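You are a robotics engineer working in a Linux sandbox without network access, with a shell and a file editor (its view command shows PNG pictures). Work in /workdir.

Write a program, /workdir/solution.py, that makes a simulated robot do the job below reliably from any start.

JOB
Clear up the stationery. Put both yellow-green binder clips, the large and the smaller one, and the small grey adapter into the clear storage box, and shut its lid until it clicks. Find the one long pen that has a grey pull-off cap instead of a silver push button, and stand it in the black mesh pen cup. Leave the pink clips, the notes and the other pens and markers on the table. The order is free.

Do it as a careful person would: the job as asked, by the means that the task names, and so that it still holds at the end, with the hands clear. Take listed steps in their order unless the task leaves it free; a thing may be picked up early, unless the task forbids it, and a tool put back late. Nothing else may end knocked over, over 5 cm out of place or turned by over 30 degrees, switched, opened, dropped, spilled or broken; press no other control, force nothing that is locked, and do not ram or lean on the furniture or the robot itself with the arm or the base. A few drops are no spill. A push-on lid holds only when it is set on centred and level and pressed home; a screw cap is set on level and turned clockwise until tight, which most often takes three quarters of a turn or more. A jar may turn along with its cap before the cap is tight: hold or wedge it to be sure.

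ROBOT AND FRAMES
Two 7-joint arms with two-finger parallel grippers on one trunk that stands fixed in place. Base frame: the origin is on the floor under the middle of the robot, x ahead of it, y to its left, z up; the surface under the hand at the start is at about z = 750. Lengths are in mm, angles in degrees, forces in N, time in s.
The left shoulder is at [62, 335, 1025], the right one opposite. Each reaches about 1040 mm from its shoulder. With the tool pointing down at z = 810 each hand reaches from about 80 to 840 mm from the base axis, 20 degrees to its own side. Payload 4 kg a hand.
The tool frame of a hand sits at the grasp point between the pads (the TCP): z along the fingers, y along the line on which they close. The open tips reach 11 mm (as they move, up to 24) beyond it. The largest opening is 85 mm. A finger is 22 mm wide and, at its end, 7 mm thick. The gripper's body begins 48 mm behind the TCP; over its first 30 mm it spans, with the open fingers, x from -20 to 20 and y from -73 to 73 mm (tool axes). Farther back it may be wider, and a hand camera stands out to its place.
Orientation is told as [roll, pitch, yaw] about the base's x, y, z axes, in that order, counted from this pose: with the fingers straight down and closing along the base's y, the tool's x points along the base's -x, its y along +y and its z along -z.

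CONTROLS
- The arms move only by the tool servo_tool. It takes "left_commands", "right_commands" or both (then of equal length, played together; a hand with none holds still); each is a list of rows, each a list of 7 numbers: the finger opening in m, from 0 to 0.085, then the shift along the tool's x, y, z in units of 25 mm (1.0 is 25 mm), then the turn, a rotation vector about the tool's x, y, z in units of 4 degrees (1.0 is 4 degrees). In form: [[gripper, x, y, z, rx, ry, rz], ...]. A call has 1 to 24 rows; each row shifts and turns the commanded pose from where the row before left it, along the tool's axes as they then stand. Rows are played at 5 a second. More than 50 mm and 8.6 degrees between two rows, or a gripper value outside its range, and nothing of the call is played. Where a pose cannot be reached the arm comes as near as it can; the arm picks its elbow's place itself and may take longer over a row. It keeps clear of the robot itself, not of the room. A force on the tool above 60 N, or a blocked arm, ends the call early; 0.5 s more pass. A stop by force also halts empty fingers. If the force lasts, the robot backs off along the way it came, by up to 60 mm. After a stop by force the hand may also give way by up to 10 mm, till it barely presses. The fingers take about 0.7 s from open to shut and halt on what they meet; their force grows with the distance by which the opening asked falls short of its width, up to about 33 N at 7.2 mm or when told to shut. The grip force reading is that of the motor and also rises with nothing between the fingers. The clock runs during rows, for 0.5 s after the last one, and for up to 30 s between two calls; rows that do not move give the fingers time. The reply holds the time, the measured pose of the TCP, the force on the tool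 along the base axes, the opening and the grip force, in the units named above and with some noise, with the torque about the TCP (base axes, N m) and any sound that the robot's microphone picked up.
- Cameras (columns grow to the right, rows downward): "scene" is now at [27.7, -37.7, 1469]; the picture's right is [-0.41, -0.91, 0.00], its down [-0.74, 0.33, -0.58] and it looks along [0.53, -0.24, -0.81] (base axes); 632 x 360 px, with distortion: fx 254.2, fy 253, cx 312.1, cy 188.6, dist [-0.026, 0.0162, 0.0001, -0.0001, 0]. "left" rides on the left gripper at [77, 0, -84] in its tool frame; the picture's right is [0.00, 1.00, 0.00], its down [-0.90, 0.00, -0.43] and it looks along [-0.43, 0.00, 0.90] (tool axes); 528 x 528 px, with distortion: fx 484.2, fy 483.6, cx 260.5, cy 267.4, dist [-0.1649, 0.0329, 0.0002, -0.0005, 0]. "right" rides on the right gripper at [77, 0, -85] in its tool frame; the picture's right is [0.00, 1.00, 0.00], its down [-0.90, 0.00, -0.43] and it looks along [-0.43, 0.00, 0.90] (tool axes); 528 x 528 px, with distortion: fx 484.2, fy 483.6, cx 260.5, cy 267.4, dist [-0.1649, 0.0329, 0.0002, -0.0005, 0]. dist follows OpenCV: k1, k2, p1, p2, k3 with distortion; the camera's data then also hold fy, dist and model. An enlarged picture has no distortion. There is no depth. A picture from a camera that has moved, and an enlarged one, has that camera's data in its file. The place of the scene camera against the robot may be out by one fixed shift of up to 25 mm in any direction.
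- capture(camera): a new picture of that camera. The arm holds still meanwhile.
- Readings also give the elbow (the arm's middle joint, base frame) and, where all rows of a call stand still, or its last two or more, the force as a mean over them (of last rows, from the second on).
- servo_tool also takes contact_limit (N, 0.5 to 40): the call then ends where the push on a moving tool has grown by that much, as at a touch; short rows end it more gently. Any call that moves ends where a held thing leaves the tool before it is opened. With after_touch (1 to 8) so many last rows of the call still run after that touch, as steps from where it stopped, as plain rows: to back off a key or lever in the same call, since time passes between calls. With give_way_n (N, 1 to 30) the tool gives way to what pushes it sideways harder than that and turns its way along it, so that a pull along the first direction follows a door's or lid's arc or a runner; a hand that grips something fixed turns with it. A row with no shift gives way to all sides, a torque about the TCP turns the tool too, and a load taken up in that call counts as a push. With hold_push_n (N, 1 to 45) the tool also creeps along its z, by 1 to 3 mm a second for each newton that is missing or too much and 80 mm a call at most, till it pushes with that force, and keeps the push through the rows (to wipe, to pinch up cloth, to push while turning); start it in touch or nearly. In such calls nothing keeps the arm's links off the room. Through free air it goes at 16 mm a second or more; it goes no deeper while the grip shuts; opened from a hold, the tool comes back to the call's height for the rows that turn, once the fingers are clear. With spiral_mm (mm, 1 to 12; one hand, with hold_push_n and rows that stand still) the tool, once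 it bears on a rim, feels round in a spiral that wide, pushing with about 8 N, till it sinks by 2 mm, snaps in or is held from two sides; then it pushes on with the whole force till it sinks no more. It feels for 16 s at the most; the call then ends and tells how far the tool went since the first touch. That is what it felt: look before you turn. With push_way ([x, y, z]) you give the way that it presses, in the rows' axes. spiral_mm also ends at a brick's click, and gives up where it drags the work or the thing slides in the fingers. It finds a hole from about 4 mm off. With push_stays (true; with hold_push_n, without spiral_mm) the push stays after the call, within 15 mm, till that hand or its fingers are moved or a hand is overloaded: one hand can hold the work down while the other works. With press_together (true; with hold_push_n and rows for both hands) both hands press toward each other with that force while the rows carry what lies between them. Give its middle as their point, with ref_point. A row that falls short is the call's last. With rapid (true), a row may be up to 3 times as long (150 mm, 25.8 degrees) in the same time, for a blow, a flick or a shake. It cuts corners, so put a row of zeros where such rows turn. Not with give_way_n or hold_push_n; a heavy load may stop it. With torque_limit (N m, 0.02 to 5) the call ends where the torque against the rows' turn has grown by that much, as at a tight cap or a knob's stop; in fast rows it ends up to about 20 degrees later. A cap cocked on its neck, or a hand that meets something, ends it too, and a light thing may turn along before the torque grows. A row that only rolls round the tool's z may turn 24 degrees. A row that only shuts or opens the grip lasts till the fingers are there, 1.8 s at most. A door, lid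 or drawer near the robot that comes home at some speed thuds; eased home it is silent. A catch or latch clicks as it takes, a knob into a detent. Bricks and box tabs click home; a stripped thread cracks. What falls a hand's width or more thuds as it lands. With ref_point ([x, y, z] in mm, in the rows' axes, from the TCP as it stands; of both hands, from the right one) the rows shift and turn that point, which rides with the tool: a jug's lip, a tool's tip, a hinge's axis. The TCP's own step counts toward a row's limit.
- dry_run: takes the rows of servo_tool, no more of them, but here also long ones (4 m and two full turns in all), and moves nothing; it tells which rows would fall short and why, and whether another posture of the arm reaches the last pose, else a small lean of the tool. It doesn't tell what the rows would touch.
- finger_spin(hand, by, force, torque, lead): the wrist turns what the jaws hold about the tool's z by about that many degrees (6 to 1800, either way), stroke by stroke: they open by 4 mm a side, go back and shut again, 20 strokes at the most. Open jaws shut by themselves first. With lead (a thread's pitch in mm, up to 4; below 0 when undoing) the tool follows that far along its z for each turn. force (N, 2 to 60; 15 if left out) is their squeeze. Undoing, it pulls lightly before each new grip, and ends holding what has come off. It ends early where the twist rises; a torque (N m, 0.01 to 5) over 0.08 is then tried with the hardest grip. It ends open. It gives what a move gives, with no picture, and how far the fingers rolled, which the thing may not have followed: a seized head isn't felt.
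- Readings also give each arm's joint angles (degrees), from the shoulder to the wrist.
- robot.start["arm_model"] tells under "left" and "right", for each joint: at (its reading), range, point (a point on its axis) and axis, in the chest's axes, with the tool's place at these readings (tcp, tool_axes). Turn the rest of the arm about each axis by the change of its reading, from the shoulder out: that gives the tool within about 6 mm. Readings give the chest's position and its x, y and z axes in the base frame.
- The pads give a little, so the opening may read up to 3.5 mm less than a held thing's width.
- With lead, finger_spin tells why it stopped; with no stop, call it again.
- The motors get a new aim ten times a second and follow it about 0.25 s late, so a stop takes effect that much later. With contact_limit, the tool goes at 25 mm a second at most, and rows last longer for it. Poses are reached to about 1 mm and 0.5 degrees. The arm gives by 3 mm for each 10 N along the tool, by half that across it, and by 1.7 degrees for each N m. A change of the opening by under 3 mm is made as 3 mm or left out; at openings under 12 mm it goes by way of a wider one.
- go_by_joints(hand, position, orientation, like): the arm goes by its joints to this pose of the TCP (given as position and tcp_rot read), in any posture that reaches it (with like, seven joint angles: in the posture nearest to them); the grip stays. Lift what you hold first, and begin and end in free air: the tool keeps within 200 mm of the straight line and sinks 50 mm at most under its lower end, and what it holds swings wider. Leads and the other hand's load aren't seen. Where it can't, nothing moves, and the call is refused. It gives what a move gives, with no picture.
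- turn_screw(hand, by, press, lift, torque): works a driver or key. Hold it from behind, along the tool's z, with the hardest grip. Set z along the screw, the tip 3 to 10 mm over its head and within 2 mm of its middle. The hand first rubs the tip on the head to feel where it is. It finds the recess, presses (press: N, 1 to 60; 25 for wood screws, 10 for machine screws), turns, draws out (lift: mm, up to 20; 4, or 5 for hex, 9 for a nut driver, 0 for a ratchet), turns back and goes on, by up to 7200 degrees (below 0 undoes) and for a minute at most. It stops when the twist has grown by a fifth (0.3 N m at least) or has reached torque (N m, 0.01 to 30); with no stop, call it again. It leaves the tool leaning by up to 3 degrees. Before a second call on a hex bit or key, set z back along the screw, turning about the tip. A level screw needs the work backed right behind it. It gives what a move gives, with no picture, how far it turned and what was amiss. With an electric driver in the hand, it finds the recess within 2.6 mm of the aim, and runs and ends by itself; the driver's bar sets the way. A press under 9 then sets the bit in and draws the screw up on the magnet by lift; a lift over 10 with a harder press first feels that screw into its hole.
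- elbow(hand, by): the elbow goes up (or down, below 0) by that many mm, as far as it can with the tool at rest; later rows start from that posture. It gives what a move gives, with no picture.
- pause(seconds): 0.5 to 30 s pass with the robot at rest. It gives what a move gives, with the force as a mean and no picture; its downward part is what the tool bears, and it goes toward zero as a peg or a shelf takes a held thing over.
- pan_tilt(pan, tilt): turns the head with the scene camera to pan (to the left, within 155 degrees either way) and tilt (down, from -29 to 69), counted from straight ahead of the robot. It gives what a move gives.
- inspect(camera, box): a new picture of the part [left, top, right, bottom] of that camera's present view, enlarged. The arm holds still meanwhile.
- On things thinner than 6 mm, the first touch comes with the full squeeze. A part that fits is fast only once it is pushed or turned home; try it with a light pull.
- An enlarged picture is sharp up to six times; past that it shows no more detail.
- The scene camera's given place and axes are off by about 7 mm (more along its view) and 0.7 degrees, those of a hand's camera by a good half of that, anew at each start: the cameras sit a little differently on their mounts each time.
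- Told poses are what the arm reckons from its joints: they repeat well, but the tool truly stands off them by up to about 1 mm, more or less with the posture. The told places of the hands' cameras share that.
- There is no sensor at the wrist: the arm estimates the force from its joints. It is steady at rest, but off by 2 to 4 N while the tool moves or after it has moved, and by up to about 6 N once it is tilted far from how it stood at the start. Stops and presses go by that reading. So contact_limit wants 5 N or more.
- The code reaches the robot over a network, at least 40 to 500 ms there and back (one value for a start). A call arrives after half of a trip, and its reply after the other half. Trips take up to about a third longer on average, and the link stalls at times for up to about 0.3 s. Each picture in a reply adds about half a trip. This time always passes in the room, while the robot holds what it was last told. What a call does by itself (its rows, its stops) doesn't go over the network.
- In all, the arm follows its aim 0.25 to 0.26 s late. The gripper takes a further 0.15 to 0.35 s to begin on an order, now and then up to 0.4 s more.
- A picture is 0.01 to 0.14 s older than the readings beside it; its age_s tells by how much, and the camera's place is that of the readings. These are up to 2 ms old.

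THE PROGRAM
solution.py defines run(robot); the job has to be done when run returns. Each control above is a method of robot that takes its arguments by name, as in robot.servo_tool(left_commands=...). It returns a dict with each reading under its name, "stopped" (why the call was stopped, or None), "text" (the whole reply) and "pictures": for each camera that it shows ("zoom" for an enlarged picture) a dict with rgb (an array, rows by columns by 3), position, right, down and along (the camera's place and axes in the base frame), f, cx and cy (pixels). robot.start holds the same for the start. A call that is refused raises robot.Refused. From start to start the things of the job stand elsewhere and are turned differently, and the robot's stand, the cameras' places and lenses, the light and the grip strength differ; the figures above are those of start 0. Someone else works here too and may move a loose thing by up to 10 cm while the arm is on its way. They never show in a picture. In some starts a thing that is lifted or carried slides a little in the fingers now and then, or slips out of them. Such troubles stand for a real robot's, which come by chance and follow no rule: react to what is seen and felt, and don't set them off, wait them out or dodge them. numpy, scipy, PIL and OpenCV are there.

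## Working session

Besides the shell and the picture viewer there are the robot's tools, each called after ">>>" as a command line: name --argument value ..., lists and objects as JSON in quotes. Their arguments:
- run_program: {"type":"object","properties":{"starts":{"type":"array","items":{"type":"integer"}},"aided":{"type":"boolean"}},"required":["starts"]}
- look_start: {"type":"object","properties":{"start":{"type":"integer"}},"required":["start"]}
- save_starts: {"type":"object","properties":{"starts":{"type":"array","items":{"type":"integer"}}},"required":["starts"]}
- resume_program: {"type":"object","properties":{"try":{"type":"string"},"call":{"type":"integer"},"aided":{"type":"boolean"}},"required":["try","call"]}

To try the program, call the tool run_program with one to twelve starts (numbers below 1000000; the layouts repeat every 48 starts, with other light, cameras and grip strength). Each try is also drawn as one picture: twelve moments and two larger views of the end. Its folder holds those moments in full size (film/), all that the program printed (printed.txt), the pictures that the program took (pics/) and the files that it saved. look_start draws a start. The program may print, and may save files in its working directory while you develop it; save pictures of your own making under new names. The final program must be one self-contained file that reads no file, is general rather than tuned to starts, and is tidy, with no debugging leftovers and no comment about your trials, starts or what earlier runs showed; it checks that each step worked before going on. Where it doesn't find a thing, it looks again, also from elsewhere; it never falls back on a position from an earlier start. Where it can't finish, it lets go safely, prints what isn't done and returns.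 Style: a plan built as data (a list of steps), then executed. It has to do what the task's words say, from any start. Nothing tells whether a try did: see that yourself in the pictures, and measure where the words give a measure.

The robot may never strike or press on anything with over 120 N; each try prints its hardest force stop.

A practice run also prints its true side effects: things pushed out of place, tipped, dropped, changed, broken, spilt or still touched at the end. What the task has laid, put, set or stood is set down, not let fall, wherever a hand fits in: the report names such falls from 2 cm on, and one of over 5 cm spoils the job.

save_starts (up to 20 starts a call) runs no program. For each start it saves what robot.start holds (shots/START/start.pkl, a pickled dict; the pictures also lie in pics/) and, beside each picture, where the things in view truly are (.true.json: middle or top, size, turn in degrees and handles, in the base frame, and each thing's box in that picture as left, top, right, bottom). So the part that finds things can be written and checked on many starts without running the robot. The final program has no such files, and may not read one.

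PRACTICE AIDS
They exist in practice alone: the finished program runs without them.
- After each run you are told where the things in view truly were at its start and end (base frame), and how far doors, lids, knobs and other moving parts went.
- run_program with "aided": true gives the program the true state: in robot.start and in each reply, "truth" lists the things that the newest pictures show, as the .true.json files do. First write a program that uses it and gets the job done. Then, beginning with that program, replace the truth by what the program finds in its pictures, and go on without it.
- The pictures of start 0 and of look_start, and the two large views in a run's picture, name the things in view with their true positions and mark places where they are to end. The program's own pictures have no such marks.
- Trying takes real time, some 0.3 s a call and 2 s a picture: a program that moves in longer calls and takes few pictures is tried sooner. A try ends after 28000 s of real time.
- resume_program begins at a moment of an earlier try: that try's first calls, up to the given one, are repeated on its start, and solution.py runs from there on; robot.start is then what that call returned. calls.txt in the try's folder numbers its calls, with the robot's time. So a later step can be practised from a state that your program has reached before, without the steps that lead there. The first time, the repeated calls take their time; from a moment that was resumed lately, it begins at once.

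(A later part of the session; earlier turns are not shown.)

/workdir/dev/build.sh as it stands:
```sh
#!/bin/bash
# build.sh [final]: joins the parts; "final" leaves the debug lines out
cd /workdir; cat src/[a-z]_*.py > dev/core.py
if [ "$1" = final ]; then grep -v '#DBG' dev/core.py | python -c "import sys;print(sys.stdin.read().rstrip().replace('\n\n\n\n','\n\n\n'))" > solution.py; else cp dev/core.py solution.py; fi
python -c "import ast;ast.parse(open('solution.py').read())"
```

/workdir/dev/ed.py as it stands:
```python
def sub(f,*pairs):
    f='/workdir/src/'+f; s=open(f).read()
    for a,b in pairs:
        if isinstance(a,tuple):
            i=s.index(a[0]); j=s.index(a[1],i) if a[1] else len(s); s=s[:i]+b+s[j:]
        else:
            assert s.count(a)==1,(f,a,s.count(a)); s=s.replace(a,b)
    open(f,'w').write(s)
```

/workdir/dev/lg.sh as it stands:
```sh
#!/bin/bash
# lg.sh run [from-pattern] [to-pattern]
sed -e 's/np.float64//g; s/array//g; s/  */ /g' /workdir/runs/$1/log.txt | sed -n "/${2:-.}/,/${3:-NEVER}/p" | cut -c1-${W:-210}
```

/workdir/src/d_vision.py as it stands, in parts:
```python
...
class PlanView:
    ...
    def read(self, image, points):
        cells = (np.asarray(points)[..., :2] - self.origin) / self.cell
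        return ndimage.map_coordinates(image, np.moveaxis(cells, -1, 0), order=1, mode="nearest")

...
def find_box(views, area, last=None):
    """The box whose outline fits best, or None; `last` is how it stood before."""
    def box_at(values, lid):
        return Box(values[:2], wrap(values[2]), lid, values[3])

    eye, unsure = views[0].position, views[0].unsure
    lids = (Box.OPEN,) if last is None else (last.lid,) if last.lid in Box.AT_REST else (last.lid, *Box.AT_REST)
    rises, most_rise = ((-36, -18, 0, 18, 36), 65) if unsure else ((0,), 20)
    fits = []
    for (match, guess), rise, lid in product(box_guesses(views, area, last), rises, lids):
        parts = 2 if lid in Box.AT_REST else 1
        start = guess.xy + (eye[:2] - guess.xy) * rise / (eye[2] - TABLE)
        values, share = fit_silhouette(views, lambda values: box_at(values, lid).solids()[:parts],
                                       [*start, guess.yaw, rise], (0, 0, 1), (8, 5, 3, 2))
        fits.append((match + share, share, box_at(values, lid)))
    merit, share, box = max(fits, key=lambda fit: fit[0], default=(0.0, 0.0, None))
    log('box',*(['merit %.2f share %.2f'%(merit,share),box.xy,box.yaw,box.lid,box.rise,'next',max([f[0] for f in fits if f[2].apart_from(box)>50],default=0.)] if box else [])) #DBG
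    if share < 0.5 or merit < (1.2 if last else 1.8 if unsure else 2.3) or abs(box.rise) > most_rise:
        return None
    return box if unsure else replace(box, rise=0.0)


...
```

>>> run_program --starts '[118,166,99]' --aided true

```text
start 118: the program ran to its end; ended at 447 s after 204 calls; force stops 0; side effects: none; picture: runs/022_start118/film.png
truly, at the start (base frame, mm): large binder clip middle [732.0, 21.0, 754.0], turned -138.0 degrees; storage box middle [829.0, -188.0, 798.0], turned 4.0 degrees; medium binder clip middle [365.0, 76.0, 753.0], turned 37.0 degrees; adapter middle [358.0, -75.0, 756.0], turned 135.0 degrees; storage box lid middle [974.0, -178.0, 827.0], turned to 182.3 degrees (shut 0.0, open 182.0); capped pen middle [470.0, -235.0, 755.0], turned 0.0 degrees; pen cup middle [551.0, 299.0, 799.0], turned 2.0 degrees; pen cap middle [471.0, -179.0, 755.0], turned 0.0 degrees; medium green clip jaw middle [365.0, 77.0, 756.0], turned to -0.0 degrees (shut 0.0, open 36.0); upper medium green clip handle middle [383.0, 90.0, 754.0], turned to -0.0 degrees (shut 0.0, open 163.0)
truly, at the end (base frame, mm): storage box middle [833.0, -188.0, 798.0], turned 4.0 degrees; adapter middle [865.0, -157.0, 759.0], turned -177.0 degrees; storage box lid middle [830.0, -188.0, 855.0], turned to -0.0 degrees (shut 0.0, open 182.0); capped pen middle [550.0, 301.0, 819.0], turned -27.0 degrees; pen cup middle [551.0, 299.0, 799.0], turned 2.0 degrees; pen cap middle [551.0, 301.0, 875.0], turned -27.0 degrees; phone middle [640.0, -432.0, 754.0], turned 84.0 degrees
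truly, parts that move: storage box lid turns from 0 (shut) to 182 (open) degrees: 182.3 at the start, -0 to 182.3 on the way, -0 at the end; medium green clip jaw turns from 0 (shut) to 36 (open) degrees: -0 at the start, -0 to -0 on the way, -0 at the end; upper medium green clip handle turns from 0 (shut) to 163 (open) degrees: -0 at the start, -0 to -0 on the way, -0 at the end; upper large green clip handle turns from 0 (shut) to 162 (open) degrees: -0 at the start, -0 to -0 on the way, -0 at the end; large green clip jaw turns from 0 (shut) to 36 (open) degrees: -0 at the start, -0 to -0 on the way, -0 at the end; lower large green clip handle turns from 0 (shut) to 162 (open) degrees: -0 at the start, -0 to -0 on the way, -0 at the end; black pen button slides from 0 (shut) to 7 (open) mm: -0 at the start, -0 to -0 on the way, -0 at the end; small pink clip jaw turns from 0 (shut) to 36 (open) degrees: -0 at the start, -0 to -0 on the way, -0 at the end
press the lid shut: no click at 3 N, with the fingers -7 mm from the shut lid's height
Done.

start 166: the program ran to its end; ended at 383 s after 204 calls; force stops 0; side effects: none; picture: runs/022_start166/film.png
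truly, at the start (base frame, mm): large binder clip middle [732.0, 21.0, 754.0], turned -138.0 degrees; storage box middle [829.0, -188.0, 798.0], turned 4.0 degrees; medium binder clip middle [365.0, 76.0, 753.0], turned 37.0 degrees; adapter middle [358.0, -74.0, 756.0], turned 136.0 degrees; storage box lid middle [974.0, -178.0, 827.0], turned to 182.3 degrees (shut 0.0, open 182.0); capped pen middle [470.0, -235.0, 755.0], turned 0.0 degrees; pen cup middle [551.0, 299.0, 799.0], turned 2.0 degrees; pen cap middle [471.0, -179.0, 755.0], turned 0.0 degrees; medium green clip jaw middle [365.0, 77.0, 756.0], turned to -0.0 degrees (shut 0.0, open 36.0); upper medium green clip handle middle [383.0, 90.0, 754.0], turned to -0.0 degrees (shut 0.0, open 163.0)
truly, at the end (base frame, mm): storage box middle [831.0, -190.0, 798.0], turned 5.0 degrees; adapter middle [805.0, -133.0, 759.0], turned -176.0 degrees; storage box lid middle [828.0, -190.0, 855.0], turned to -0.0 degrees (shut 0.0, open 182.0); capped pen middle [550.0, 301.0, 819.0], turned -26.0 degrees; pen cup middle [551.0, 299.0, 799.0], turned 2.0 degrees; pen cap middle [550.0, 301.0, 875.0], turned -26.0 degrees; phone middle [640.0, -432.0, 754.0], turned 84.0 degrees
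truly, parts that move: storage box lid turns from 0 (shut) to 182 (open) degrees: 182.3 at the start, -0 to 182.3 on the way, -0 at the end; medium green clip jaw turns from 0 (shut) to 36 (open) degrees: -0 at the start, -0 to -0 on the way, -0 at the end; upper medium green clip handle turns from 0 (shut) to 163 (open) degrees: -0 at the start, -0 to -0 on the way, -0 at the end; upper large green clip handle turns from 0 (shut) to 162 (open) degrees: -0 at the start, -0 to -0 on the way, -0 at the end; lower large green clip handle turns from 0 (shut) to 162 (open) degrees: -0 at the start, -0 to -0 on the way, -0 at the end; black pen button slides from 0 (shut) to 7 (open) mm: -0 at the start, -0 to -0 on the way, -0 at the end; small pink clip jaw turns from 0 (shut) to 36 (open) degrees: -0 at the start, -0 to -0 on the way, -0 at the end; upper small pink clip handle turns from 0 (shut) to 165 (open) degrees: -0 at the start, -0 to -0 on the way, -0 at the end
press the lid shut: no click at 3 N, with the fingers -8 mm from the shut lid's height
Done.

start 99: the program ran to its end; ended at 385 s after 200 calls; force stops 0; side effects: none; picture: runs/022_start99/film.png
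truly, at the start (base frame, mm): large binder clip middle [523.0, -72.0, 754.0], turned 160.0 degrees; storage box middle [691.0, -137.0, 798.0], turned -130.0 degrees; medium binder clip middle [427.0, 46.0, 753.0], turned 91.0 degrees; adapter middle [472.0, -174.0, 756.0], turned 68.0 degrees; storage box lid middle [598.0, -249.0, 827.0], turned to 182.3 degrees (shut 0.0, open 182.0); capped pen middle [520.0, -185.0, 755.0], turned 0.0 degrees; pen cup middle [471.0, 435.0, 799.0], turned -64.0 degrees; upper medium green clip handle middle [427.0, 70.0, 754.0], turned to -0.0 degrees (shut 0.0, open 163.0); lower medium green clip handle middle [427.0, 70.0, 751.0], turned to -0.0 degrees (shut 0.0, open 163.0); medium green clip jaw middle [427.0, 47.0, 756.0], turned to -0.0 degrees (shut 0.0, open 36.0); upper large green clip handle middle [495.0, -62.0, 754.0], turned to -0.0 degrees (shut 0.0, open 162.0); lower large green clip handle middle [495.0, -62.0, 752.0], turned to -0.0 degrees (shut 0.0, open 162.0); large green clip jaw middle [522.0, -71.0, 758.0], turned to -0.0 degrees (shut 0.0, open 36.0); black pen button middle [672.0, 128.0, 756.0], slid to -0.0 (shut 0.0, open 7.0); pen cap middle [521.0, -129.0, 755.0], turned 0.0 degrees; memo note middle [707.0, 143.0, 750.0], its own corners [[688.0, 93.0, 750.0], [758.0, 124.0, 750.0], [727.0, 193.0, 750.0], [657.0, 163.0, 750.0]], 100% lying open
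truly, at the end (base frame, mm): storage box middle [695.0, -139.0, 798.0], turned -130.0 degrees; adapter middle [748.0, -136.0, 759.0], turned 141.0 degrees; storage box lid middle [696.0, -137.0, 855.0], turned to -0.0 degrees (shut 0.0, open 182.0); capped pen middle [479.0, 427.0, 819.0], turned 16.0 degrees; pen cup middle [471.0, 435.0, 799.0], turned -64.0 degrees; pen cap middle [480.0, 428.0, 875.0], turned 16.0 degrees
truly, parts that move: storage box lid turns from 0 (shut) to 182 (open) degrees: 182.3 at the start, -0 to 182.3 on the way, -0 at the end; upper medium green clip handle turns from 0 (shut) to 163 (open) degrees: -0 at the start, -0 to -0 on the way, -0 at the end; lower medium green clip handle turns from 0 (shut) to 163 (open) degrees: -0 at the start, -0 to -0 on the way, -0 at the end; medium green clip jaw turns from 0 (shut) to 36 (open) degrees: -0 at the start, -0 to -0 on the way, -0 at the end; upper large green clip handle turns from 0 (shut) to 162 (open) degrees: -0 at the start, -0 to -0 on the way, -0 at the end; lower large green clip handle turns from 0 (shut) to 162 (open) degrees: -0 at the start, -0 to -0 on the way, -0 at the end; large green clip jaw turns from 0 (shut) to 36 (open) degrees: -0 at the start, -0 to -0 on the way, -0 at the end; black pen button slides from 0 (shut) to 7 (open) mm: -0 at the start, -0 to -0 on the way, -0 at the end
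press the lid shut: no click at 2 N, with the fingers -9 mm from the shut lid's height
Done.
```

```bash
cd /workdir; for s in 118 166 99; do echo "#### $s"; W=130 dev/lg.sh 022_start$s "STEP swing" "STEP stand" | grep -v "^lid swing\|TRUTH [lma]\|TRUTH storage box \[\|^box Box\|lowered\|straighten\|  now\|^ now"; done
```

```text
#### 118
== STEP swing the lid over 192.8
box merit 3.08 share 0.92 [ 827.26 -190.22] 4.21 182.0 -1.25 next 1.23
approach right [815. -82.83 853.56] [ 4.21 22.5 4.21] cost 10.82 open 36.0 t 196.0
wall grip 2.7 [-2.3, -2.3, -0.2]
 TRUTH storage box lid [ 947. -103. 827. 182.3 0. ]
box merit 3.20 share 0.92 [ 829.36 -191.46] 36.02 182.0 -1.05 next 1.3
approach left [914.8 5.84 791.41] [-40. 62. -40.] cost 28.62 open 0.0 t 51.0
swung [-3.9, 0.9, 1.2]
 TRUTH storage box lid [ 892. -149. 918. 82. 0.]
box merit 2.46 share 0.75 [ 825.48 -190.52] 34.86 82.0 -1.57 next 1.5
lid angle 81 merit 1.02 expected 82
approach right [ 881.29 -283.27 852.15] [34.86 30. 34.86] cost 14.68 open 36.0 t 235.7
wall grip 2.7 [-2.4, -2.0, -0.4]
 TRUTH storage box lid [ 907. -183. 918. 83.4 0. ]
box merit 2.40 share 0.81 [ 829.64 -189.56] 4.14 81.2 -2.49 next 1.02
lid angle 84 merit 1.09 expected 81
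FAULT lid believed shut
== STEP press the lid shut 309.8
approach right [ 775.58 -194.53 903.76] [-9.88 15. -9.88] cost 15.82 open 0.0 t 309.8
press [-2.9, -2.3, -1.0] -4.37 False
press [-2.2, -2.7, -0.2] -7.47 False
box merit 2.31 share 0.83 [ 830.53 -190.14] 4.11 82.0 -1.62 next 1.22
lid angle 84 merit 1.09 expected 82
TROUBLE press the lid shut no click at 3 N, with the fingers -7 mm from the shut lid's height
approach left [929.68 -75.14 974.65] [ -5. 72. -50.] cost 29.96 open 0.0 t 280.9
swung [-2.8, 0.1, 1.8]
 TRUTH storage box lid [ 830. -189. 859. 2.8 0. ]
box merit 2.33 share 0.99 [ 824.97 -188.13] 4.22 82.0 10.25 next 1.11
lid angle 77 merit 0.15 expected 25
approach right [ 769.41 -189.09 903.76] [50.29 15. 50.29] cost 15.75 open 0.0 t 337.0
HEARD click 384.8
press [-2.2, -2.1, 3.8] 0.48 True
== STEP stand the capped pen in the cup 387.8
#### 166
== STEP swing the lid over 156.3
box merit 3.05 share 0.97 [ 829.04 -188.6 ] 4.64 182.0 -1.75 next 1.19
approach right [815.97 -81.31 853.56] [ 4.64 22.5 4.64] cost 10.82 open 36.0 t 162.9
wall grip 2.6 [0.4, -1.3, 0.8]
 TRUTH storage box lid [ 947. -103. 827. 182.3 0. ]
box merit 3.01 share 0.83 [ 831.37 -190.16] 36.88 182.0 4.2 next 1.21
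approach left [914. 8.62 791.72] [-40. 62. -40.] cost 28.03 open 0.0 t 5.1
swung [-1.6, -1.1, 0.5]
 TRUTH storage box lid [ 890. -149. 918. 80.7 0. ]
box merit 2.40 share 0.77 [ 830.22 -189.23] 35.97 82.0 -0.38 next 1.52
lid angle 76 merit 1.09 expected 82
approach right [ 739. -121.99 853.56] [35.97 22.5 35.97] cost 15.37 open 36.0 t 205.1
wall grip 2.6 [-1.3, -0.2, -0.6]
 TRUTH storage box lid [ 902. -184. 918. 80.7 0. ]
box merit 2.22 share 0.76 [ 829.75 -190.23] 4.99 76.31 -1.79 next 1.16
lid angle 81 merit 1.11 expected 76
FAULT lid believed shut
== STEP press the lid shut 274.9
approach right [ 775.22 -193.11 903.76] [30.57 15. 30.57] cost 15.81 open 0.0 t 274.9
press [0.3, -1.8, -0.1] -5.27 False
press [0.4, -2.5, -0.3] -8.37 False
box merit 2.20 share 0.78 [ 828.58 -190.42] 4.82 82.0 -2.15 next 1.05
lid angle 82 merit 1.13 expected 82
TROUBLE press the lid shut no click at 3 N, with the fingers -8 mm from the shut lid's height
approach right [ 932.72 -188.25 989.24] [30. 50. 30.] cost 28.45 open 0.0 t 291.7
swung [1.5, 0.0, -1.1]
 TRUTH storage box lid [ 828. -190. 859. 2.8 0. ]
box merit 2.07 share 0.99 [ 827.62 -190.64] 5.04 82.0 11.67 next 0.94
lid angle 185 merit 0.00 expected 25
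approach right [ 773.63 -194.98 903.76] [10.57 15. 10.57] cost 16.15 open 0.0 t 316.3
HEARD click 326.3
press [-1.9, -0.4, 5.4] -0.29 True
== STEP stand the capped pen in the cup 329.7
#### 99
== STEP swing the lid over 161.1
box merit 3.09 share 1.00 [ 692.77 -138.16] -129.54 182.0 0.2 next 1.1
approach right [606.29 -73.27 855.42] [50.46 0. 0. ] cost 3.23 open 36.0 t 163.8
wall grip 2.7 [-1.7, -0.9, 1.6]
 TRUTH storage box lid [ 676. -282. 827. 182.3 0. ]
box merit 3.06 share 1.00 [ 696.59 -140.32] -97.21 182.0 0.44 next 1.0
approach right [ 666.08 -349.99 790.41] [70. 62. 70.] cost 22.57 open 0.0 t 215.9
swung [-2.2, -1.7, 1.9]
 TRUTH storage box lid [ 685. -211. 918. 83.3 0. ]
box merit 2.52 share 0.87 [ 696.77 -136.36] -97.34 82.0 -1.37 next 1.01
lid angle 84 merit 1.06 expected 82
approach right [592.85 -97.76 855.42] [82.66 0. 0. ] cost 8.62 open 36.0 t 250.2
wall grip 2.7 [-2.9, -1.3, 1.3]
 TRUTH storage box lid [ 645. -198. 917. 84.7 0. ]
box merit 2.37 share 0.90 [ 697.55 -139.1 ] -129.25 84.31 -0.03 next 1.21
lid angle 85 merit 0.94 expected 84
FAULT lid believed shut
== STEP press the lid shut 276.4
approach right [738.73 -92.53 903.76] [16.89 15. 16.89] cost 15.9 open 0.0 t 276.4
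press [-1.8, -1.4, 1.7] -5.28 False
press [-0.3, -0.8, 1.3] -8.68 False
box merit 2.41 share 0.92 [ 697.03 -138.9 ] -129.29 82.0 -0.38 next 1.2
lid angle 85 merit 0.94 expected 82
TROUBLE press the lid shut no click at 2 N, with the fingers -9 mm from the shut lid's height
approach right [ 626.59 -224.75 986.5 ] [50. 38. 50.] cost 9.86 open 0.0 t 293.4
swung [-1.6, -0.3, 1.7]
 TRUTH storage box lid [ 696. -137. 859. 2.8 0. ]
box merit 2.45 share 1.00 [ 697.82 -137.18] -129.36 82.0 14.56 next 1.35
lid angle 71 merit 0.24 expected 25
approach right [739.08 -90.67 903.76] [17.04 15. 17.04] cost 15.91 open 0.0 t 318.8
HEARD click 328.8
press [-2.6, -2.5, 7.1] 0.27 True
== STEP stand the capped pen in the cup 331.3
```

```bash
cd /workdir; echo rise in looks after swing:; for d in runs/01[5-9]_* runs/02*; do grep -B1 "lid angle" $d/log.txt | awk '/box merit/{printf "%s ", $(NF-2)}'; done; echo; echo presses; for d in runs/01[5-9]_* runs/02*; do echo -n "$(grep -c 'HEARD click' $d/log.txt):$(grep -c '^ *press' $d/log.txt):$(grep '^ *press' $d/log.txt | tail -1 | awk '{print $(NF-2),$(NF-1)}' | tr -d ']') | "; done; echo; grep -h TROUBLE runs/016*/log.txt runs/019*/log.txt
```

```text
rise in looks after swing:
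7.28 5.76 13.38 3.16 12.32 10.77 13.95 11.86 14.77 14.26 13.91 15.34 11.87 11.1 3.42 12.56 12.58 11.05 13.49 15.87 10.72 11.43 -0.37 -2.14 -2.18 -1.05 -0.71 12.38 8.31 5.65 4.55 12.45 15.22 12.71 -0.34 -0.62 -1.81 -2.04 -1.88 -1.99 -1.57 -2.49 -1.62 10.25 -0.38 -1.79 -2.15 11.67 -1.37 -0.03 -0.38 14.56 
presses
0:0: | 1:1:4.5 -0.72 | 1:1:1.2 -0.41 | 1:1:6.4 -0.66 | 1:1:1.5 -0.35 | 1:1:0.1 -0.39 | 1:1:2.7 -0.04 | 1:1:1.1 -0.29 | 1:1:1.4 -1.67 | 1:1:4.1 -0.29 | 1:1:8.6 0.3 | 1:1:2.3 -1.57 | 1:1:2.5 -0.36 | 1:1:10.9 -0.58 | 1:1:7.9 -0.39 | 1:1:8.7 0.79 | 1:1:7.9 -0.29 | 1:1:0.4 -0.47 | 1:1:7.9 -0.16 | 1:1:1.1 -2.52 | 1:1:3.5 -0.06 | 1:1:4.8 -0.7 | 1:1:2.6 0.01 | 0:6:-2.1 -8.36 | 1:1:1.2 -0.19 | 1:1:7.8 -0.26 | 1:1:5.9 -0.42 | 1:1:1.7 0.22 | 1:1:1.4 -0.39 | 1:1:0.9 0.63 | 1:1:2.7 -0.37 | 0:0: | 0:7:0.6 -10.58 | 1:3:3.8 0.48 | 1:3:5.4 -0.29 | 1:3:7.1 0.27 | 
TROUBLE stand the capped pen in the cup the thing slipped out of the fingers
TROUBLE press the lid shut no click at 2 N, with the lid -9 mm above its seat
TROUBLE press the lid shut no click at 3 N, with the lid -9 mm above its seat
TROUBLE press the lid shut no click at 2 N, with the lid -8 mm above its seat
```

```bash
cd /workdir/dev; python3 - <<'E'
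from ed import sub
sub('d_vision.py',("else ((0,), 20)","else ((0,), 26)"))
E
cd ..; dev/build.sh final; cat > dev/tidy.py <<'E'
import ast,re
s=open('/workdir/solution.py').read(); t=ast.parse(s)
print('lines',s.count('\n'),'long',[i+1 for i,l in enumerate(s.split('\n')) if len(l)>120],'dbg',re.findall(r'DBG|dbg|truth|\blog\(\'|open\(',s))
names=[n.name for n in ast.walk(t) if isinstance(n,(ast.FunctionDef,ast.ClassDef))]+[n.id for n in ast.walk(t) if isinstance(n,ast.Name) and isinstance(n.ctx,ast.Store)]+[n.attr for n in ast.walk(t) if isinstance(n,ast.Attribute) and isinstance(n.ctx,ast.Store)]
used={n.id for n in ast.walk(t) if isinstance(n,ast.Name) and isinstance(n.ctx,ast.Load)}|{n.attr for n in ast.walk(t) if isinstance(n,ast.Attribute) and isinstance(n.ctx,ast.Load)}
print('unused',sorted({n for n in names if n not in used and not n.startswith('_')}))
for f in ast.walk(t):
    if isinstance(f,ast.FunctionDef):
        ld={n.id for n in ast.walk(f) if isinstance(n,ast.Name) and isinstance(n.ctx,ast.Load)}
        st={n.id for n in ast.walk(f) if isinstance(n,ast.Name) and isinstance(n.ctx,ast.Store)}|{a.arg for a in f.args.args}
        if st-ld-{'_','self'}: print(f.name,st-ld-{'_','self'})
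L=s.split('\n')
print('headers',[(L[i-2]=='' and L[i-1]=='') for i,l in enumerate(L) if l.startswith('# ---')], 'comments',[l for l in L if '#' in l and not l.startswith('# ---')])
E
python3 dev/tidy.py; tail -52 solution.py
```

```text
lines 1647 long [] dbg []
unused []
headers [True, True, True, True, True, True, True, True] comments []


# --------------------------------------------------------------------------- the plan

@dataclass(frozen=True)
class Step:
    name: str
    action: object
    arguments: tuple = ()
    needs: tuple = ()
    tries: int = 6


FIND_BOX = Step("find the box", Job.find_the_box, tries=3)
FIND_CUP = Step("find the pen cup", Job.look_at_cup, tries=3)
SWING_LID = Step("swing the lid over", Job.swing_lid, needs=(FIND_BOX,), tries=5)
PLAN = [
    FIND_BOX,
    FIND_CUP,
    Step("put one yellow-green clip into the box", Job.stow, (CLIPS, 1), needs=(FIND_BOX,)),
    Step("put the other yellow-green clip into the box", Job.stow, (CLIPS, 2), needs=(FIND_BOX,)),
    Step("put the adapter into the box", Job.stow, (ADAPTERS, 1), needs=(FIND_BOX,)),
    SWING_LID,
    Step("press the lid shut", Job.press_lid, needs=(SWING_LID,), tries=4),
    Step("stand the capped pen in the cup", Job.stand_pen, needs=(FIND_BOX, FIND_CUP)),
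    Step("take the hands clear", Job.withdraw, tries=3),
]
LET_GO = Step("lay down what the hand holds", Job.let_go, tries=2)


def attempt(job, step):
    """Repeats a step until it ends without trouble; returns whether it did."""
    for _ in range(step.tries):
        try:
            step.action(job, *step.arguments)
            return True
        except (Trouble, job.robot.Refused) as trouble:
            print(f"{step.name}: {trouble}")
            if isinstance(trouble, Missing):
                break
    return False


def run(robot):
    job, done = Job(robot), []
    for step in PLAN:
        if all(need in done for need in step.needs) and attempt(job, step):
            done.append(step)
        else:
            attempt(job, LET_GO)
    missing = [step.name for step in PLAN if step not in done]
    print("Not done: " + "; ".join(missing) if missing else "Done.")
```

>>> run_program --starts '[30,31,32,33,34,35,36,37,38]'

```text
start 30: the program ran to its end; ended at 268 s after 150 calls; force stops 0; side effects: none; picture: runs/023_start30/film.png
truly, at the start (base frame, mm): large binder clip middle [368.0, -45.0, 754.0], turned -63.0 degrees; storage box middle [821.0, -110.0, 798.0], turned -80.0 degrees; medium binder clip middle [361.0, -216.0, 753.0], turned 177.0 degrees; adapter middle [432.0, -257.0, 756.0], turned 137.0 degrees; storage box lid middle [846.0, -253.0, 827.0], turned to 182.3 degrees (shut 0.0, open 182.0); capped pen middle [470.0, -185.0, 755.0], turned 0.0 degrees; pen cup middle [407.0, 437.0, 799.0], turned -69.0 degrees; large green clip jaw middle [368.0, -47.0, 758.0], turned to -0.0 degrees (shut 0.0, open 36.0)
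truly, at the end (base frame, mm): storage box middle [821.0, -108.0, 798.0], turned -81.0 degrees; adapter middle [830.0, -151.0, 759.0], turned 113.0 degrees; storage box lid middle [821.0, -106.0, 855.0], turned to -0.0 degrees (shut 0.0, open 182.0); capped pen middle [411.0, 436.0, 819.0], turned -106.0 degrees; pen cup middle [407.0, 437.0, 799.0], turned -69.0 degrees; pen cap middle [411.0, 435.0, 875.0], turned -106.0 degrees; phone middle [640.0, -382.0, 754.0], turned 84.0 degrees
truly, parts that move: storage box lid turns from 0 (shut) to 182 (open) degrees: 182.3 at the start, -0 to 182.3 on the way, -0 at the end; large green clip jaw turns from 0 (shut) to 36 (open) degrees: -0 at the start, -0 to -0 on the way, -0 at the end; small pink clip jaw turns from 0 (shut) to 36 (open) degrees: -0 at the start, -0 to -0 on the way, -0 at the end; black pen refill slides from 0 (shut) to 7 (open) mm: -0 at the start, -0 to -0 on the way, -0 at the end; upper small pink clip handle turns from 0 (shut) to 165 (open) degrees: -0 at the start, -0 to -0 on the way, -0 at the end; lower small pink clip handle turns from 0 (shut) to 165 (open) degrees: -0 at the start, -0 to -0 on the way, -0 at the end; clear pen refill slides from 0 (shut) to 7 (open) mm: -0 at the start, -0 to -0 on the way, -0 at the end; medium green clip jaw turns from 0 (shut) to 36 (open) degrees: -0 at the start, -0 to -0 on the way, -0 at the end
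Done.

start 31: the program ran to its end; ended at 309 s after 150 calls; force stops 0; side effects: none; picture: runs/023_start31/film.png
truly, at the start (base frame, mm): large binder clip middle [541.0, -25.0, 754.0], turned -63.0 degrees; storage box middle [718.0, -225.0, 798.0], turned -84.0 degrees; medium binder clip middle [630.0, 90.0, 753.0], turned 10.0 degrees; adapter middle [381.0, -81.0, 756.0], turned 13.0 degrees; storage box lid middle [732.0, -370.0, 827.0], turned to 182.3 degrees (shut 0.0, open 182.0); capped pen middle [520.0, -235.0, 755.0], turned 0.0 degrees; pen cup middle [544.0, 155.0, 799.0], turned -83.0 degrees; large green clip jaw middle [541.0, -27.0, 758.0], turned to -0.0 degrees (shut 0.0, open 36.0); medium green clip jaw middle [631.0, 91.0, 756.0], turned to -0.0 degrees (shut 0.0, open 36.0); upper large green clip handle middle [554.0, -52.0, 754.0], turned to -0.0 degrees (shut 0.0, open 162.0); lower large green clip handle middle [554.0, -52.0, 752.0], turned to -0.0 degrees (shut 0.0, open 162.0); upper medium green clip handle middle [653.0, 95.0, 754.0], turned to -0.0 degrees (shut 0.0, open 163.0); black pen button middle [672.0, 78.0, 756.0], slid to -0.0 (shut 0.0, open 7.0); memo note middle [707.0, 93.0, 750.0], its own corners [[688.0, 43.0, 750.0], [758.0, 74.0, 750.0], [727.0, 143.0, 750.0], [657.0, 113.0, 750.0]], 100% lying open; memo note middle [696.0, 195.0, 750.0], its own corners [[728.0, 152.0, 750.0], [740.0, 227.0, 750.0], [664.0, 239.0, 750.0], [653.0, 164.0, 750.0]], 100% lying open; gel pen middle [738.0, 108.0, 755.0], turned 113.0 degrees
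truly, at the end (base frame, mm): large binder clip middle [716.0, -226.0, 757.0], turned -70.0 degrees; storage box middle [718.0, -224.0, 798.0], turned -85.0 degrees; adapter middle [685.0, -195.0, 759.0], turned 95.0 degrees; storage box lid middle [717.0, -222.0, 855.0], turned to -0.0 degrees (shut 0.0, open 182.0); capped pen middle [538.0, 152.0, 819.0], turned -137.0 degrees; pen cup middle [544.0, 155.0, 799.0], turned -83.0 degrees; phone middle [690.0, -432.0, 754.0], turned 84.0 degrees
truly, parts that move: storage box lid turns from 0 (shut) to 182 (open) degrees: 182.3 at the start, -0 to 182.3 on the way, -0 at the end; large green clip jaw turns from 0 (shut) to 36 (open) degrees: -0 at the start, -0 to -0 on the way, -0 at the end; medium green clip jaw turns from 0 (shut) to 36 (open) degrees: -0 at the start, -0 to -0 on the way, -0 at the end; upper large green clip handle turns from 0 (shut) to 162 (open) degrees: -0 at the start, -0 to -0 on the way, -0 at the end; lower large green clip handle turns from 0 (shut) to 162 (open) degrees: -0 at the start, -0 to -0 on the way, -0 at the end; upper medium green clip handle turns from 0 (shut) to 163 (open) degrees: -0 at the start, -0 to -0 on the way, -0 at the end; black pen button slides from 0 (shut) to 7 (open) mm: -0 at the start, -0 to -0 on the way, -0 at the end; lower medium green clip handle turns from 0 (shut) to 163 (open) degrees: -0 at the start, -0 to -0 on the way, -0 at the end
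Done.

start 32: the program ran to its end; ended at 291 s after 159 calls; force stops 0; side effects: none; picture: runs/023_start32/film.png
truly, at the start (base frame, mm): large binder clip middle [472.0, 17.0, 754.0], turned 97.0 degrees; storage box middle [624.0, -275.0, 798.0], turned 140.0 degrees; medium binder clip middle [444.0, -63.0, 753.0], turned -55.0 degrees; adapter middle [377.0, -54.0, 756.0], turned -145.0 degrees; storage box lid middle [512.0, -183.0, 827.0], turned to 182.3 degrees (shut 0.0, open 182.0); capped pen middle [470.0, -285.0, 755.0], turned 0.0 degrees; pen cup middle [547.0, 269.0, 799.0], turned 110.0 degrees; upper large green clip handle middle [468.0, 47.0, 754.0], turned to -0.0 degrees (shut 0.0, open 162.0); lower large green clip handle middle [468.0, 47.0, 752.0], turned to -0.0 degrees (shut 0.0, open 162.0); large green clip jaw middle [472.0, 19.0, 758.0], turned to -0.0 degrees (shut 0.0, open 36.0); medium green clip jaw middle [444.0, -64.0, 756.0], turned to -0.0 degrees (shut 0.0, open 36.0); black pen button middle [622.0, 28.0, 756.0], slid to -0.0 (shut 0.0, open 7.0); upper medium green clip handle middle [457.0, -82.0, 754.0], turned to -0.0 degrees (shut 0.0, open 163.0); lower medium green clip handle middle [457.0, -82.0, 751.0], turned to -0.0 degrees (shut 0.0, open 163.0); memo note middle [646.0, 145.0, 750.0], its own corners [[678.0, 102.0, 750.0], [690.0, 177.0, 750.0], [614.0, 189.0, 750.0], [603.0, 114.0, 750.0]], 100% lying open; small pink clip jaw middle [654.0, 196.0, 755.0], turned to -0.0 degrees (shut 0.0, open 36.0)
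truly, at the end (base frame, mm): storage box middle [626.0, -277.0, 798.0], turned 140.0 degrees; adapter middle [640.0, -324.0, 759.0], turned 140.0 degrees; storage box lid middle [628.0, -278.0, 855.0], turned to -0.0 degrees (shut 0.0, open 182.0); capped pen middle [546.0, 273.0, 819.0], turned -20.0 degrees; pen cup middle [547.0, 269.0, 799.0], turned 110.0 degrees; pen cap middle [547.0, 272.0, 875.0], turned -20.0 degrees; phone middle [640.0, -482.0, 754.0], turned 84.0 degrees
truly, parts that move: storage box lid turns from 0 (shut) to 182 (open) degrees: 182.3 at the start, -0 to 182.3 on the way, -0 at the end; upper large green clip handle turns from 0 (shut) to 162 (open) degrees: -0 at the start, -0 to -0 on the way, -0 at the end; lower large green clip handle turns from 0 (shut) to 162 (open) degrees: -0 at the start, -0 to -0 on the way, -0 at the end; large green clip jaw turns from 0 (shut) to 36 (open) degrees: -0 at the start, -0 to -0 on the way, -0 at the end; medium green clip jaw turns from 0 (shut) to 36 (open) degrees: -0 at the start, -0 to -0 on the way, -0 at the end; black pen button slides from 0 (shut) to 7 (open) mm: -0 at the start, -0 to -0 on the way, -0 at the end; upper medium green clip handle turns from 0 (shut) to 163 (open) degrees: -0 at the start, -0 to -0 on the way, -0 at the end; lower medium green clip handle turns from 0 (shut) to 163 (open) degrees: -0 at the start, -0 to -0 on the way, -0 at the end
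Done.

start 33: the program ran to its end; ended at 248 s after 149 calls; force stops 0; side effects: none; picture: runs/023_start33/film.png
truly, at the start (base frame, mm): large binder clip middle [361.0, 23.0, 754.0], turned -126.0 degrees; storage box middle [691.0, -85.0, 798.0], turned -13.0 degrees; medium binder clip middle [377.0, -263.0, 753.0], turned 113.0 degrees; adapter middle [508.0, -371.0, 756.0], turned 42.0 degrees; storage box lid middle [833.0, -117.0, 827.0], turned to 182.3 degrees (shut 0.0, open 182.0); capped pen middle [470.0, -235.0, 755.0], turned 0.0 degrees; pen cup middle [447.0, 295.0, 799.0], turned -142.0 degrees; large green clip jaw middle [360.0, 21.0, 758.0], turned to -0.0 degrees (shut 0.0, open 36.0); upper large green clip handle middle [343.0, -2.0, 754.0], turned to -0.0 degrees (shut 0.0, open 162.0); lower large green clip handle middle [343.0, -2.0, 752.0], turned to -0.0 degrees (shut 0.0, open 162.0); upper medium green clip handle middle [368.0, -242.0, 754.0], turned to -0.0 degrees (shut 0.0, open 163.0); medium green clip jaw middle [376.0, -262.0, 756.0], turned to -0.0 degrees (shut 0.0, open 36.0)
truly, at the end (base frame, mm): storage box middle [692.0, -81.0, 798.0], turned -11.0 degrees; adapter middle [657.0, -45.0, 759.0], turned -11.0 degrees; storage box lid middle [690.0, -80.0, 855.0], turned to -0.0 degrees (shut 0.0, open 182.0); capped pen middle [452.0, 293.0, 819.0], turned -127.0 degrees; pen cup middle [447.0, 295.0, 799.0], turned -142.0 degrees; pen cap middle [451.0, 292.0, 875.0], turned -127.0 degrees; phone middle [640.0, -432.0, 754.0], turned 84.0 degrees
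truly, parts that move: storage box lid turns from 0 (shut) to 182 (open) degrees: 182.3 at the start, -0 to 182.3 on the way, -0 at the end; large green clip jaw turns from 0 (shut) to 36 (open) degrees: -0 at the start, -0 to -0 on the way, -0 at the end; upper large green clip handle turns from 0 (shut) to 162 (open) degrees: -0 at the start, -0 to -0 on the way, -0 at the end; lower large green clip handle turns from 0 (shut) to 162 (open) degrees: -0 at the start, -0 to -0 on the way, -0 at the end; upper medium green clip handle turns from 0 (shut) to 163 (open) degrees: -0 at the start, -0 to -0 on the way, -0 at the end; medium green clip jaw turns from 0 (shut) to 36 (open) degrees: -0 at the start, -0 to -0 on the way, -0 at the end; black pen button slides from 0 (shut) to 7 (open) mm: -0 at the start, -0 to -0 on the way, -0 at the end; small pink clip jaw turns from 0 (shut) to 36 (open) degrees: -0 at the start, -0 to -0 on the way, -0 at the end
Done.

start 34: the program ran to its end; ended at 323 s after 194 calls; force stops 0; side effects: none; picture: runs/023_start34/film.png
truly, at the start (base frame, mm): large binder clip middle [427.0, 148.0, 754.0], turned 66.0 degrees; storage box middle [828.0, -220.0, 798.0], turned -42.0 degrees; medium binder clip middle [567.0, -213.0, 753.0], turned 105.0 degrees; adapter middle [476.0, -189.0, 756.0], turned -87.0 degrees; storage box lid middle [935.0, -318.0, 827.0], turned to 182.3 degrees (shut 0.0, open 182.0); capped pen middle [520.0, -235.0, 755.0], turned 0.0 degrees; pen cup middle [512.0, 127.0, 799.0], turned 12.0 degrees
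truly, at the end (base frame, mm): storage box middle [830.0, -217.0, 798.0], turned -41.0 degrees; adapter middle [849.0, -153.0, 759.0], turned -43.0 degrees; storage box lid middle [829.0, -216.0, 855.0], turned to -0.0 degrees (shut 0.0, open 182.0); capped pen middle [511.0, 128.0, 819.0], turned -47.0 degrees; pen cup middle [512.0, 127.0, 799.0], turned 12.0 degrees; phone middle [690.0, -432.0, 754.0], turned 84.0 degrees
truly, parts that move: storage box lid turns from 0 (shut) to 182 (open) degrees: 182.3 at the start, -0 to 182.3 on the way, -0 at the end; medium green clip jaw turns from 0 (shut) to 36 (open) degrees: -0 at the start, -0 to -0 on the way, -0 at the end; large green clip jaw turns from 0 (shut) to 36 (open) degrees: -0 at the start, -0 to -0 on the way, -0 at the end; black pen button slides from 0 (shut) to 7 (open) mm: -0 at the start, -0 to -0 on the way, -0 at the end; upper large green clip handle turns from 0 (shut) to 162 (open) degrees: -0 at the start, -0 to -0 on the way, -0 at the end; lower large green clip handle turns from 0 (shut) to 162 (open) degrees: -0 at the start, -0 to -0 on the way, -0 at the end; upper medium green clip handle turns from 0 (shut) to 163 (open) degrees: -0 at the start, -0 to -0 on the way, -0 at the end; lower medium green clip handle turns from 0 (shut) to 163 (open) degrees: -0 at the start, -0 to -0 on the way, -0 at the end
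Done.

start 35: the program ran to its end; ended at 298 s after 150 calls; force stops 0; side effects: none; picture: runs/023_start35/film.png
truly, at the start (base frame, mm): large binder clip middle [549.0, 106.0, 754.0], turned -78.0 degrees; storage box middle [846.0, -121.0, 798.0], turned -133.0 degrees; medium binder clip middle [367.0, -231.0, 753.0], turned 72.0 degrees; adapter middle [434.0, -73.0, 756.0], turned -45.0 degrees; storage box lid middle [747.0, -227.0, 827.0], turned to 182.3 degrees (shut 0.0, open 182.0); capped pen middle [470.0, -235.0, 755.0], turned 0.0 degrees; pen cup middle [483.0, 323.0, 799.0], turned -114.0 degrees; medium green clip jaw middle [368.0, -230.0, 756.0], turned to -0.0 degrees (shut 0.0, open 36.0); upper medium green clip handle middle [375.0, -209.0, 754.0], turned to -0.0 degrees (shut 0.0, open 163.0); pen cap middle [471.0, -179.0, 755.0], turned 0.0 degrees
truly, at the end (base frame, mm): storage box middle [849.0, -120.0, 798.0], turned -133.0 degrees; adapter middle [828.0, -52.0, 759.0], turned 5.0 degrees; storage box lid middle [850.0, -118.0, 855.0], turned to -0.0 degrees (shut 0.0, open 182.0); capped pen middle [488.0, 324.0, 819.0], turned -116.0 degrees; pen cup middle [483.0, 323.0, 799.0], turned -114.0 degrees; pen cap middle [488.0, 323.0, 875.0], turned -116.0 degrees; phone middle [640.0, -432.0, 754.0], turned 84.0 degrees
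truly, parts that move: storage box lid turns from 0 (shut) to 182 (open) degrees: 182.3 at the start, -0 to 182.3 on the way, -0 at the end; medium green clip jaw turns from 0 (shut) to 36 (open) degrees: -0 at the start, -0 to -0 on the way, -0 at the end; upper medium green clip handle turns from 0 (shut) to 163 (open) degrees: -0 at the start, -0 to -0 on the way, -0 at the end; large green clip jaw turns from 0 (shut) to 36 (open) degrees: -0 at the start, -0 to -0 on the way, -0 at the end; upper large green clip handle turns from 0 (shut) to 162 (open) degrees: -0 at the start, -0 to -0 on the way, -0 at the end; lower large green clip handle turns from 0 (shut) to 162 (open) degrees: -0 at the start, -0 to -0 on the way, -0 at the end; small pink clip jaw turns from 0 (shut) to 36 (open) degrees: -0 at the start, -0 to -0 on the way, -0 at the end; upper small pink clip handle turns from 0 (shut) to 165 (open) degrees: -0 at the start, -0 to -0 on the way, -0 at the end
Done.

start 36: the program ran to its end; ended at 273 s after 150 calls; force stops 0; side effects: none; picture: runs/023_start36/film.png
truly, at the start (base frame, mm): large binder clip middle [522.0, 224.0, 754.0], turned -51.0 degrees; storage box middle [663.0, -209.0, 798.0], turned -38.0 degrees; adapter middle [490.0, 22.0, 756.0], turned -117.0 degrees; storage box lid middle [778.0, -297.0, 827.0], turned to 182.3 degrees (shut 0.0, open 182.0); capped pen middle [470.0, -235.0, 755.0], turned 0.0 degrees; pen cup middle [620.0, 361.0, 799.0], turned 166.0 degrees; medium green clip jaw middle [388.0, -226.0, 756.0], turned to -0.0 degrees (shut 0.0, open 36.0); upper medium green clip handle middle [380.0, -206.0, 754.0], turned to -0.0 degrees (shut 0.0, open 163.0); pen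 cap middle [471.0, -179.0, 755.0], turned 0.0 degrees
truly, at the end (base frame, mm): storage box middle [664.0, -207.0, 798.0], turned -37.0 degrees; adapter middle [683.0, -255.0, 759.0], turned 142.0 degrees; storage box lid middle [662.0, -205.0, 855.0], turned to -0.0 degrees (shut 0.0, open 182.0); capped pen middle [622.0, 362.0, 819.0], turned -104.0 degrees; pen cup middle [620.0, 361.0, 799.0], turned 166.0 degrees; pen cap middle [622.0, 361.0, 875.0], turned -104.0 degrees; phone middle [640.0, -432.0, 754.0], turned 84.0 degrees
truly, parts that move: storage box lid turns from 0 (shut) to 182 (open) degrees: 182.3 at the start, -0 to 182.3 on the way, -0 at the end; medium green clip jaw turns from 0 (shut) to 36 (open) degrees: -0 at the start, -0 to -0 on the way, -0 at the end; upper medium green clip handle turns from 0 (shut) to 163 (open) degrees: -0 at the start, -0 to -0 on the way, -0 at the end; large green clip jaw turns from 0 (shut) to 36 (open) degrees: -0 at the start, -0 to -0 on the way, -0 at the end; upper large green clip handle turns from 0 (shut) to 162 (open) degrees: -0 at the start, -0 to -0 on the way, -0 at the end; lower large green clip handle turns from 0 (shut) to 162 (open) degrees: -0 at the start, -0 to -0 on the way, -0 at the end; small pink clip jaw turns from 0 (shut) to 36 (open) degrees: -0 at the start, -0 to -0 on the way, -0 at the end; black pen refill slides from 0 (shut) to 7 (open) mm: -0 at the start, -0 to -0 on the way, -0 at the end
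Done.

start 37: the program ran to its end; ended at 270 s after 148 calls; force stops 0; side effects: none; picture: runs/023_start37/film.png
truly, at the start (base frame, mm): large binder clip middle [566.0, -108.0, 754.0], turned -9.0 degrees; storage box middle [764.0, -170.0, 798.0], turned -143.0 degrees; medium binder clip middle [471.0, 75.0, 753.0], turned -16.0 degrees; adapter middle [490.0, -103.0, 756.0], turned 44.0 degrees; storage box lid middle [648.0, -257.0, 827.0], turned to 182.3 degrees (shut 0.0, open 182.0); capped pen middle [520.0, -235.0, 755.0], turned 0.0 degrees; pen cup middle [666.0, 400.0, 799.0], turned 173.0 degrees; medium green clip jaw middle [472.0, 74.0, 756.0], turned to -0.0 degrees (shut 0.0, open 36.0); upper medium green clip handle middle [494.0, 68.0, 754.0], turned to -0.0 degrees (shut 0.0, open 163.0); lower medium green clip handle middle [493.0, 68.0, 751.0], turned to -0.0 degrees (shut 0.0, open 163.0); pen cap middle [521.0, -179.0, 755.0], turned 0.0 degrees; black pen button middle [672.0, 78.0, 756.0], slid to -0.0 (shut 0.0, open 7.0); large green clip jaw middle [568.0, -108.0, 758.0], turned to -0.0 degrees (shut 0.0, open 36.0); memo note middle [696.0, 195.0, 750.0], its own corners [[728.0, 152.0, 750.0], [740.0, 227.0, 750.0], [664.0, 239.0, 750.0], [653.0, 164.0, 750.0]], 100% lying open; memo note middle [707.0, 93.0, 750.0], its own corners [[688.0, 43.0, 750.0], [758.0, 74.0, 750.0], [727.0, 143.0, 750.0], [657.0, 113.0, 750.0]], 100% lying open; upper large green clip handle middle [596.0, -112.0, 754.0], turned to -0.0 degrees (shut 0.0, open 162.0)
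truly, at the end (base frame, mm): storage box middle [766.0, -169.0, 798.0], turned -142.0 degrees; adapter middle [715.0, -173.0, 759.0], turned 37.0 degrees; storage box lid middle [767.0, -167.0, 855.0], turned to -0.0 degrees (shut 0.0, open 182.0); capped pen middle [667.0, 400.0, 819.0], turned -26.0 degrees; pen cup middle [666.0, 400.0, 799.0], turned 173.0 degrees; pen cap middle [668.0, 400.0, 875.0], turned -26.0 degrees; phone middle [690.0, -432.0, 754.0], turned 84.0 degrees
truly, parts that move: storage box lid turns from 0 (shut) to 182 (open) degrees: 182.3 at the start, -0 to 182.3 on the way, -0 at the end; medium green clip jaw turns from 0 (shut) to 36 (open) degrees: -0 at the start, -0 to -0 on the way, -0 at the end; upper medium green clip handle turns from 0 (shut) to 163 (open) degrees: -0 at the start, -0 to -0 on the way, -0 at the end; lower medium green clip handle turns from 0 (shut) to 163 (open) degrees: -0 at the start, -0 to -0 on the way, -0 at the end; black pen button slides from 0 (shut) to 7 (open) mm: -0 at the start, -0 to -0 on the way, -0 at the end; large green clip jaw turns from 0 (shut) to 36 (open) degrees: -0 at the start, -0 to -0 on the way, -0 at the end; upper large green clip handle turns from 0 (shut) to 162 (open) degrees: -0 at the start, -0 to -0 on the way, -0 at the end; black pen refill slides from 0 (shut) to 7 (open) mm: -0 at the start, -0 to -0 on the way, -0 at the end
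Done.

start 38: the program ran to its end; ended at 279 s after 156 calls; force stops 0; side effects: none; picture: runs/023_start38/film.png
truly, at the start (base frame, mm): large binder clip middle [455.0, -83.0, 754.0], turned -127.0 degrees; storage box middle [790.0, -141.0, 798.0], turned 37.0 degrees; medium binder clip middle [425.0, -8.0, 753.0], turned 58.0 degrees; adapter middle [567.0, 18.0, 756.0], turned 8.0 degrees; storage box lid middle [906.0, -54.0, 827.0], turned to 182.3 degrees (shut 0.0, open 182.0); capped pen middle [420.0, -235.0, 755.0], turned 0.0 degrees; pen cup middle [414.0, 295.0, 799.0], turned -114.0 degrees; pen cap middle [421.0, -179.0, 755.0], turned 0.0 degrees; medium green clip jaw middle [426.0, -7.0, 756.0], turned to -0.0 degrees (shut 0.0, open 36.0); upper medium green clip handle middle [438.0, 12.0, 754.0], turned to -0.0 degrees (shut 0.0, open 163.0); lower medium green clip handle middle [438.0, 12.0, 751.0], turned to -0.0 degrees (shut 0.0, open 163.0); upper large green clip handle middle [437.0, -108.0, 754.0], turned to -0.0 degrees (shut 0.0, open 162.0); lower large green clip handle middle [437.0, -107.0, 752.0], turned to -0.0 degrees (shut 0.0, open 162.0); large green clip jaw middle [454.0, -84.0, 758.0], turned to -0.0 degrees (shut 0.0, open 36.0); black pen button middle [572.0, 78.0, 756.0], slid to -0.0 (shut 0.0, open 7.0)
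truly, at the end (base frame, mm): storage box middle [792.0, -142.0, 798.0], turned 36.0 degrees; adapter middle [753.0, -137.0, 759.0], turned 31.0 degrees; storage box lid middle [790.0, -144.0, 855.0], turned to -0.0 degrees (shut 0.0, open 182.0); capped pen middle [414.0, 294.0, 819.0], turned -17.0 degrees; pen cup middle [414.0, 295.0, 799.0], turned -114.0 degrees; pen cap middle [415.0, 294.0, 875.0], turned -17.0 degrees; phone middle [590.0, -432.0, 754.0], turned 84.0 degrees
truly, parts that move: storage box lid turns from 0 (shut) to 182 (open) degrees: 182.3 at the start, -0 to 182.3 on the way, -0 at the end; medium green clip jaw turns from 0 (shut) to 36 (open) degrees: -0 at the start, -0 to -0 on the way, -0 at the end; upper medium green clip handle turns from 0 (shut) to 163 (open) degrees: -0 at the start, -0 to -0 on the way, -0 at the end; lower medium green clip handle turns from 0 (shut) to 163 (open) degrees: -0 at the start, -0 to -0 on the way, -0 at the end; upper large green clip handle turns from 0 (shut) to 162 (open) degrees: -0 at the start, -0 to -0 on the way, -0 at the end; lower large green clip handle turns from 0 (shut) to 162 (open) degrees: -0 at the start, -0 to -0 on the way, -0 at the end; large green clip jaw turns from 0 (shut) to 36 (open) degrees: -0 at the start, -0 to -0 on the way, -0 at the end; black pen button slides from 0 (shut) to 7 (open) mm: -0 at the start, -0 to -0 on the way, -0 at the end
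Done.
```

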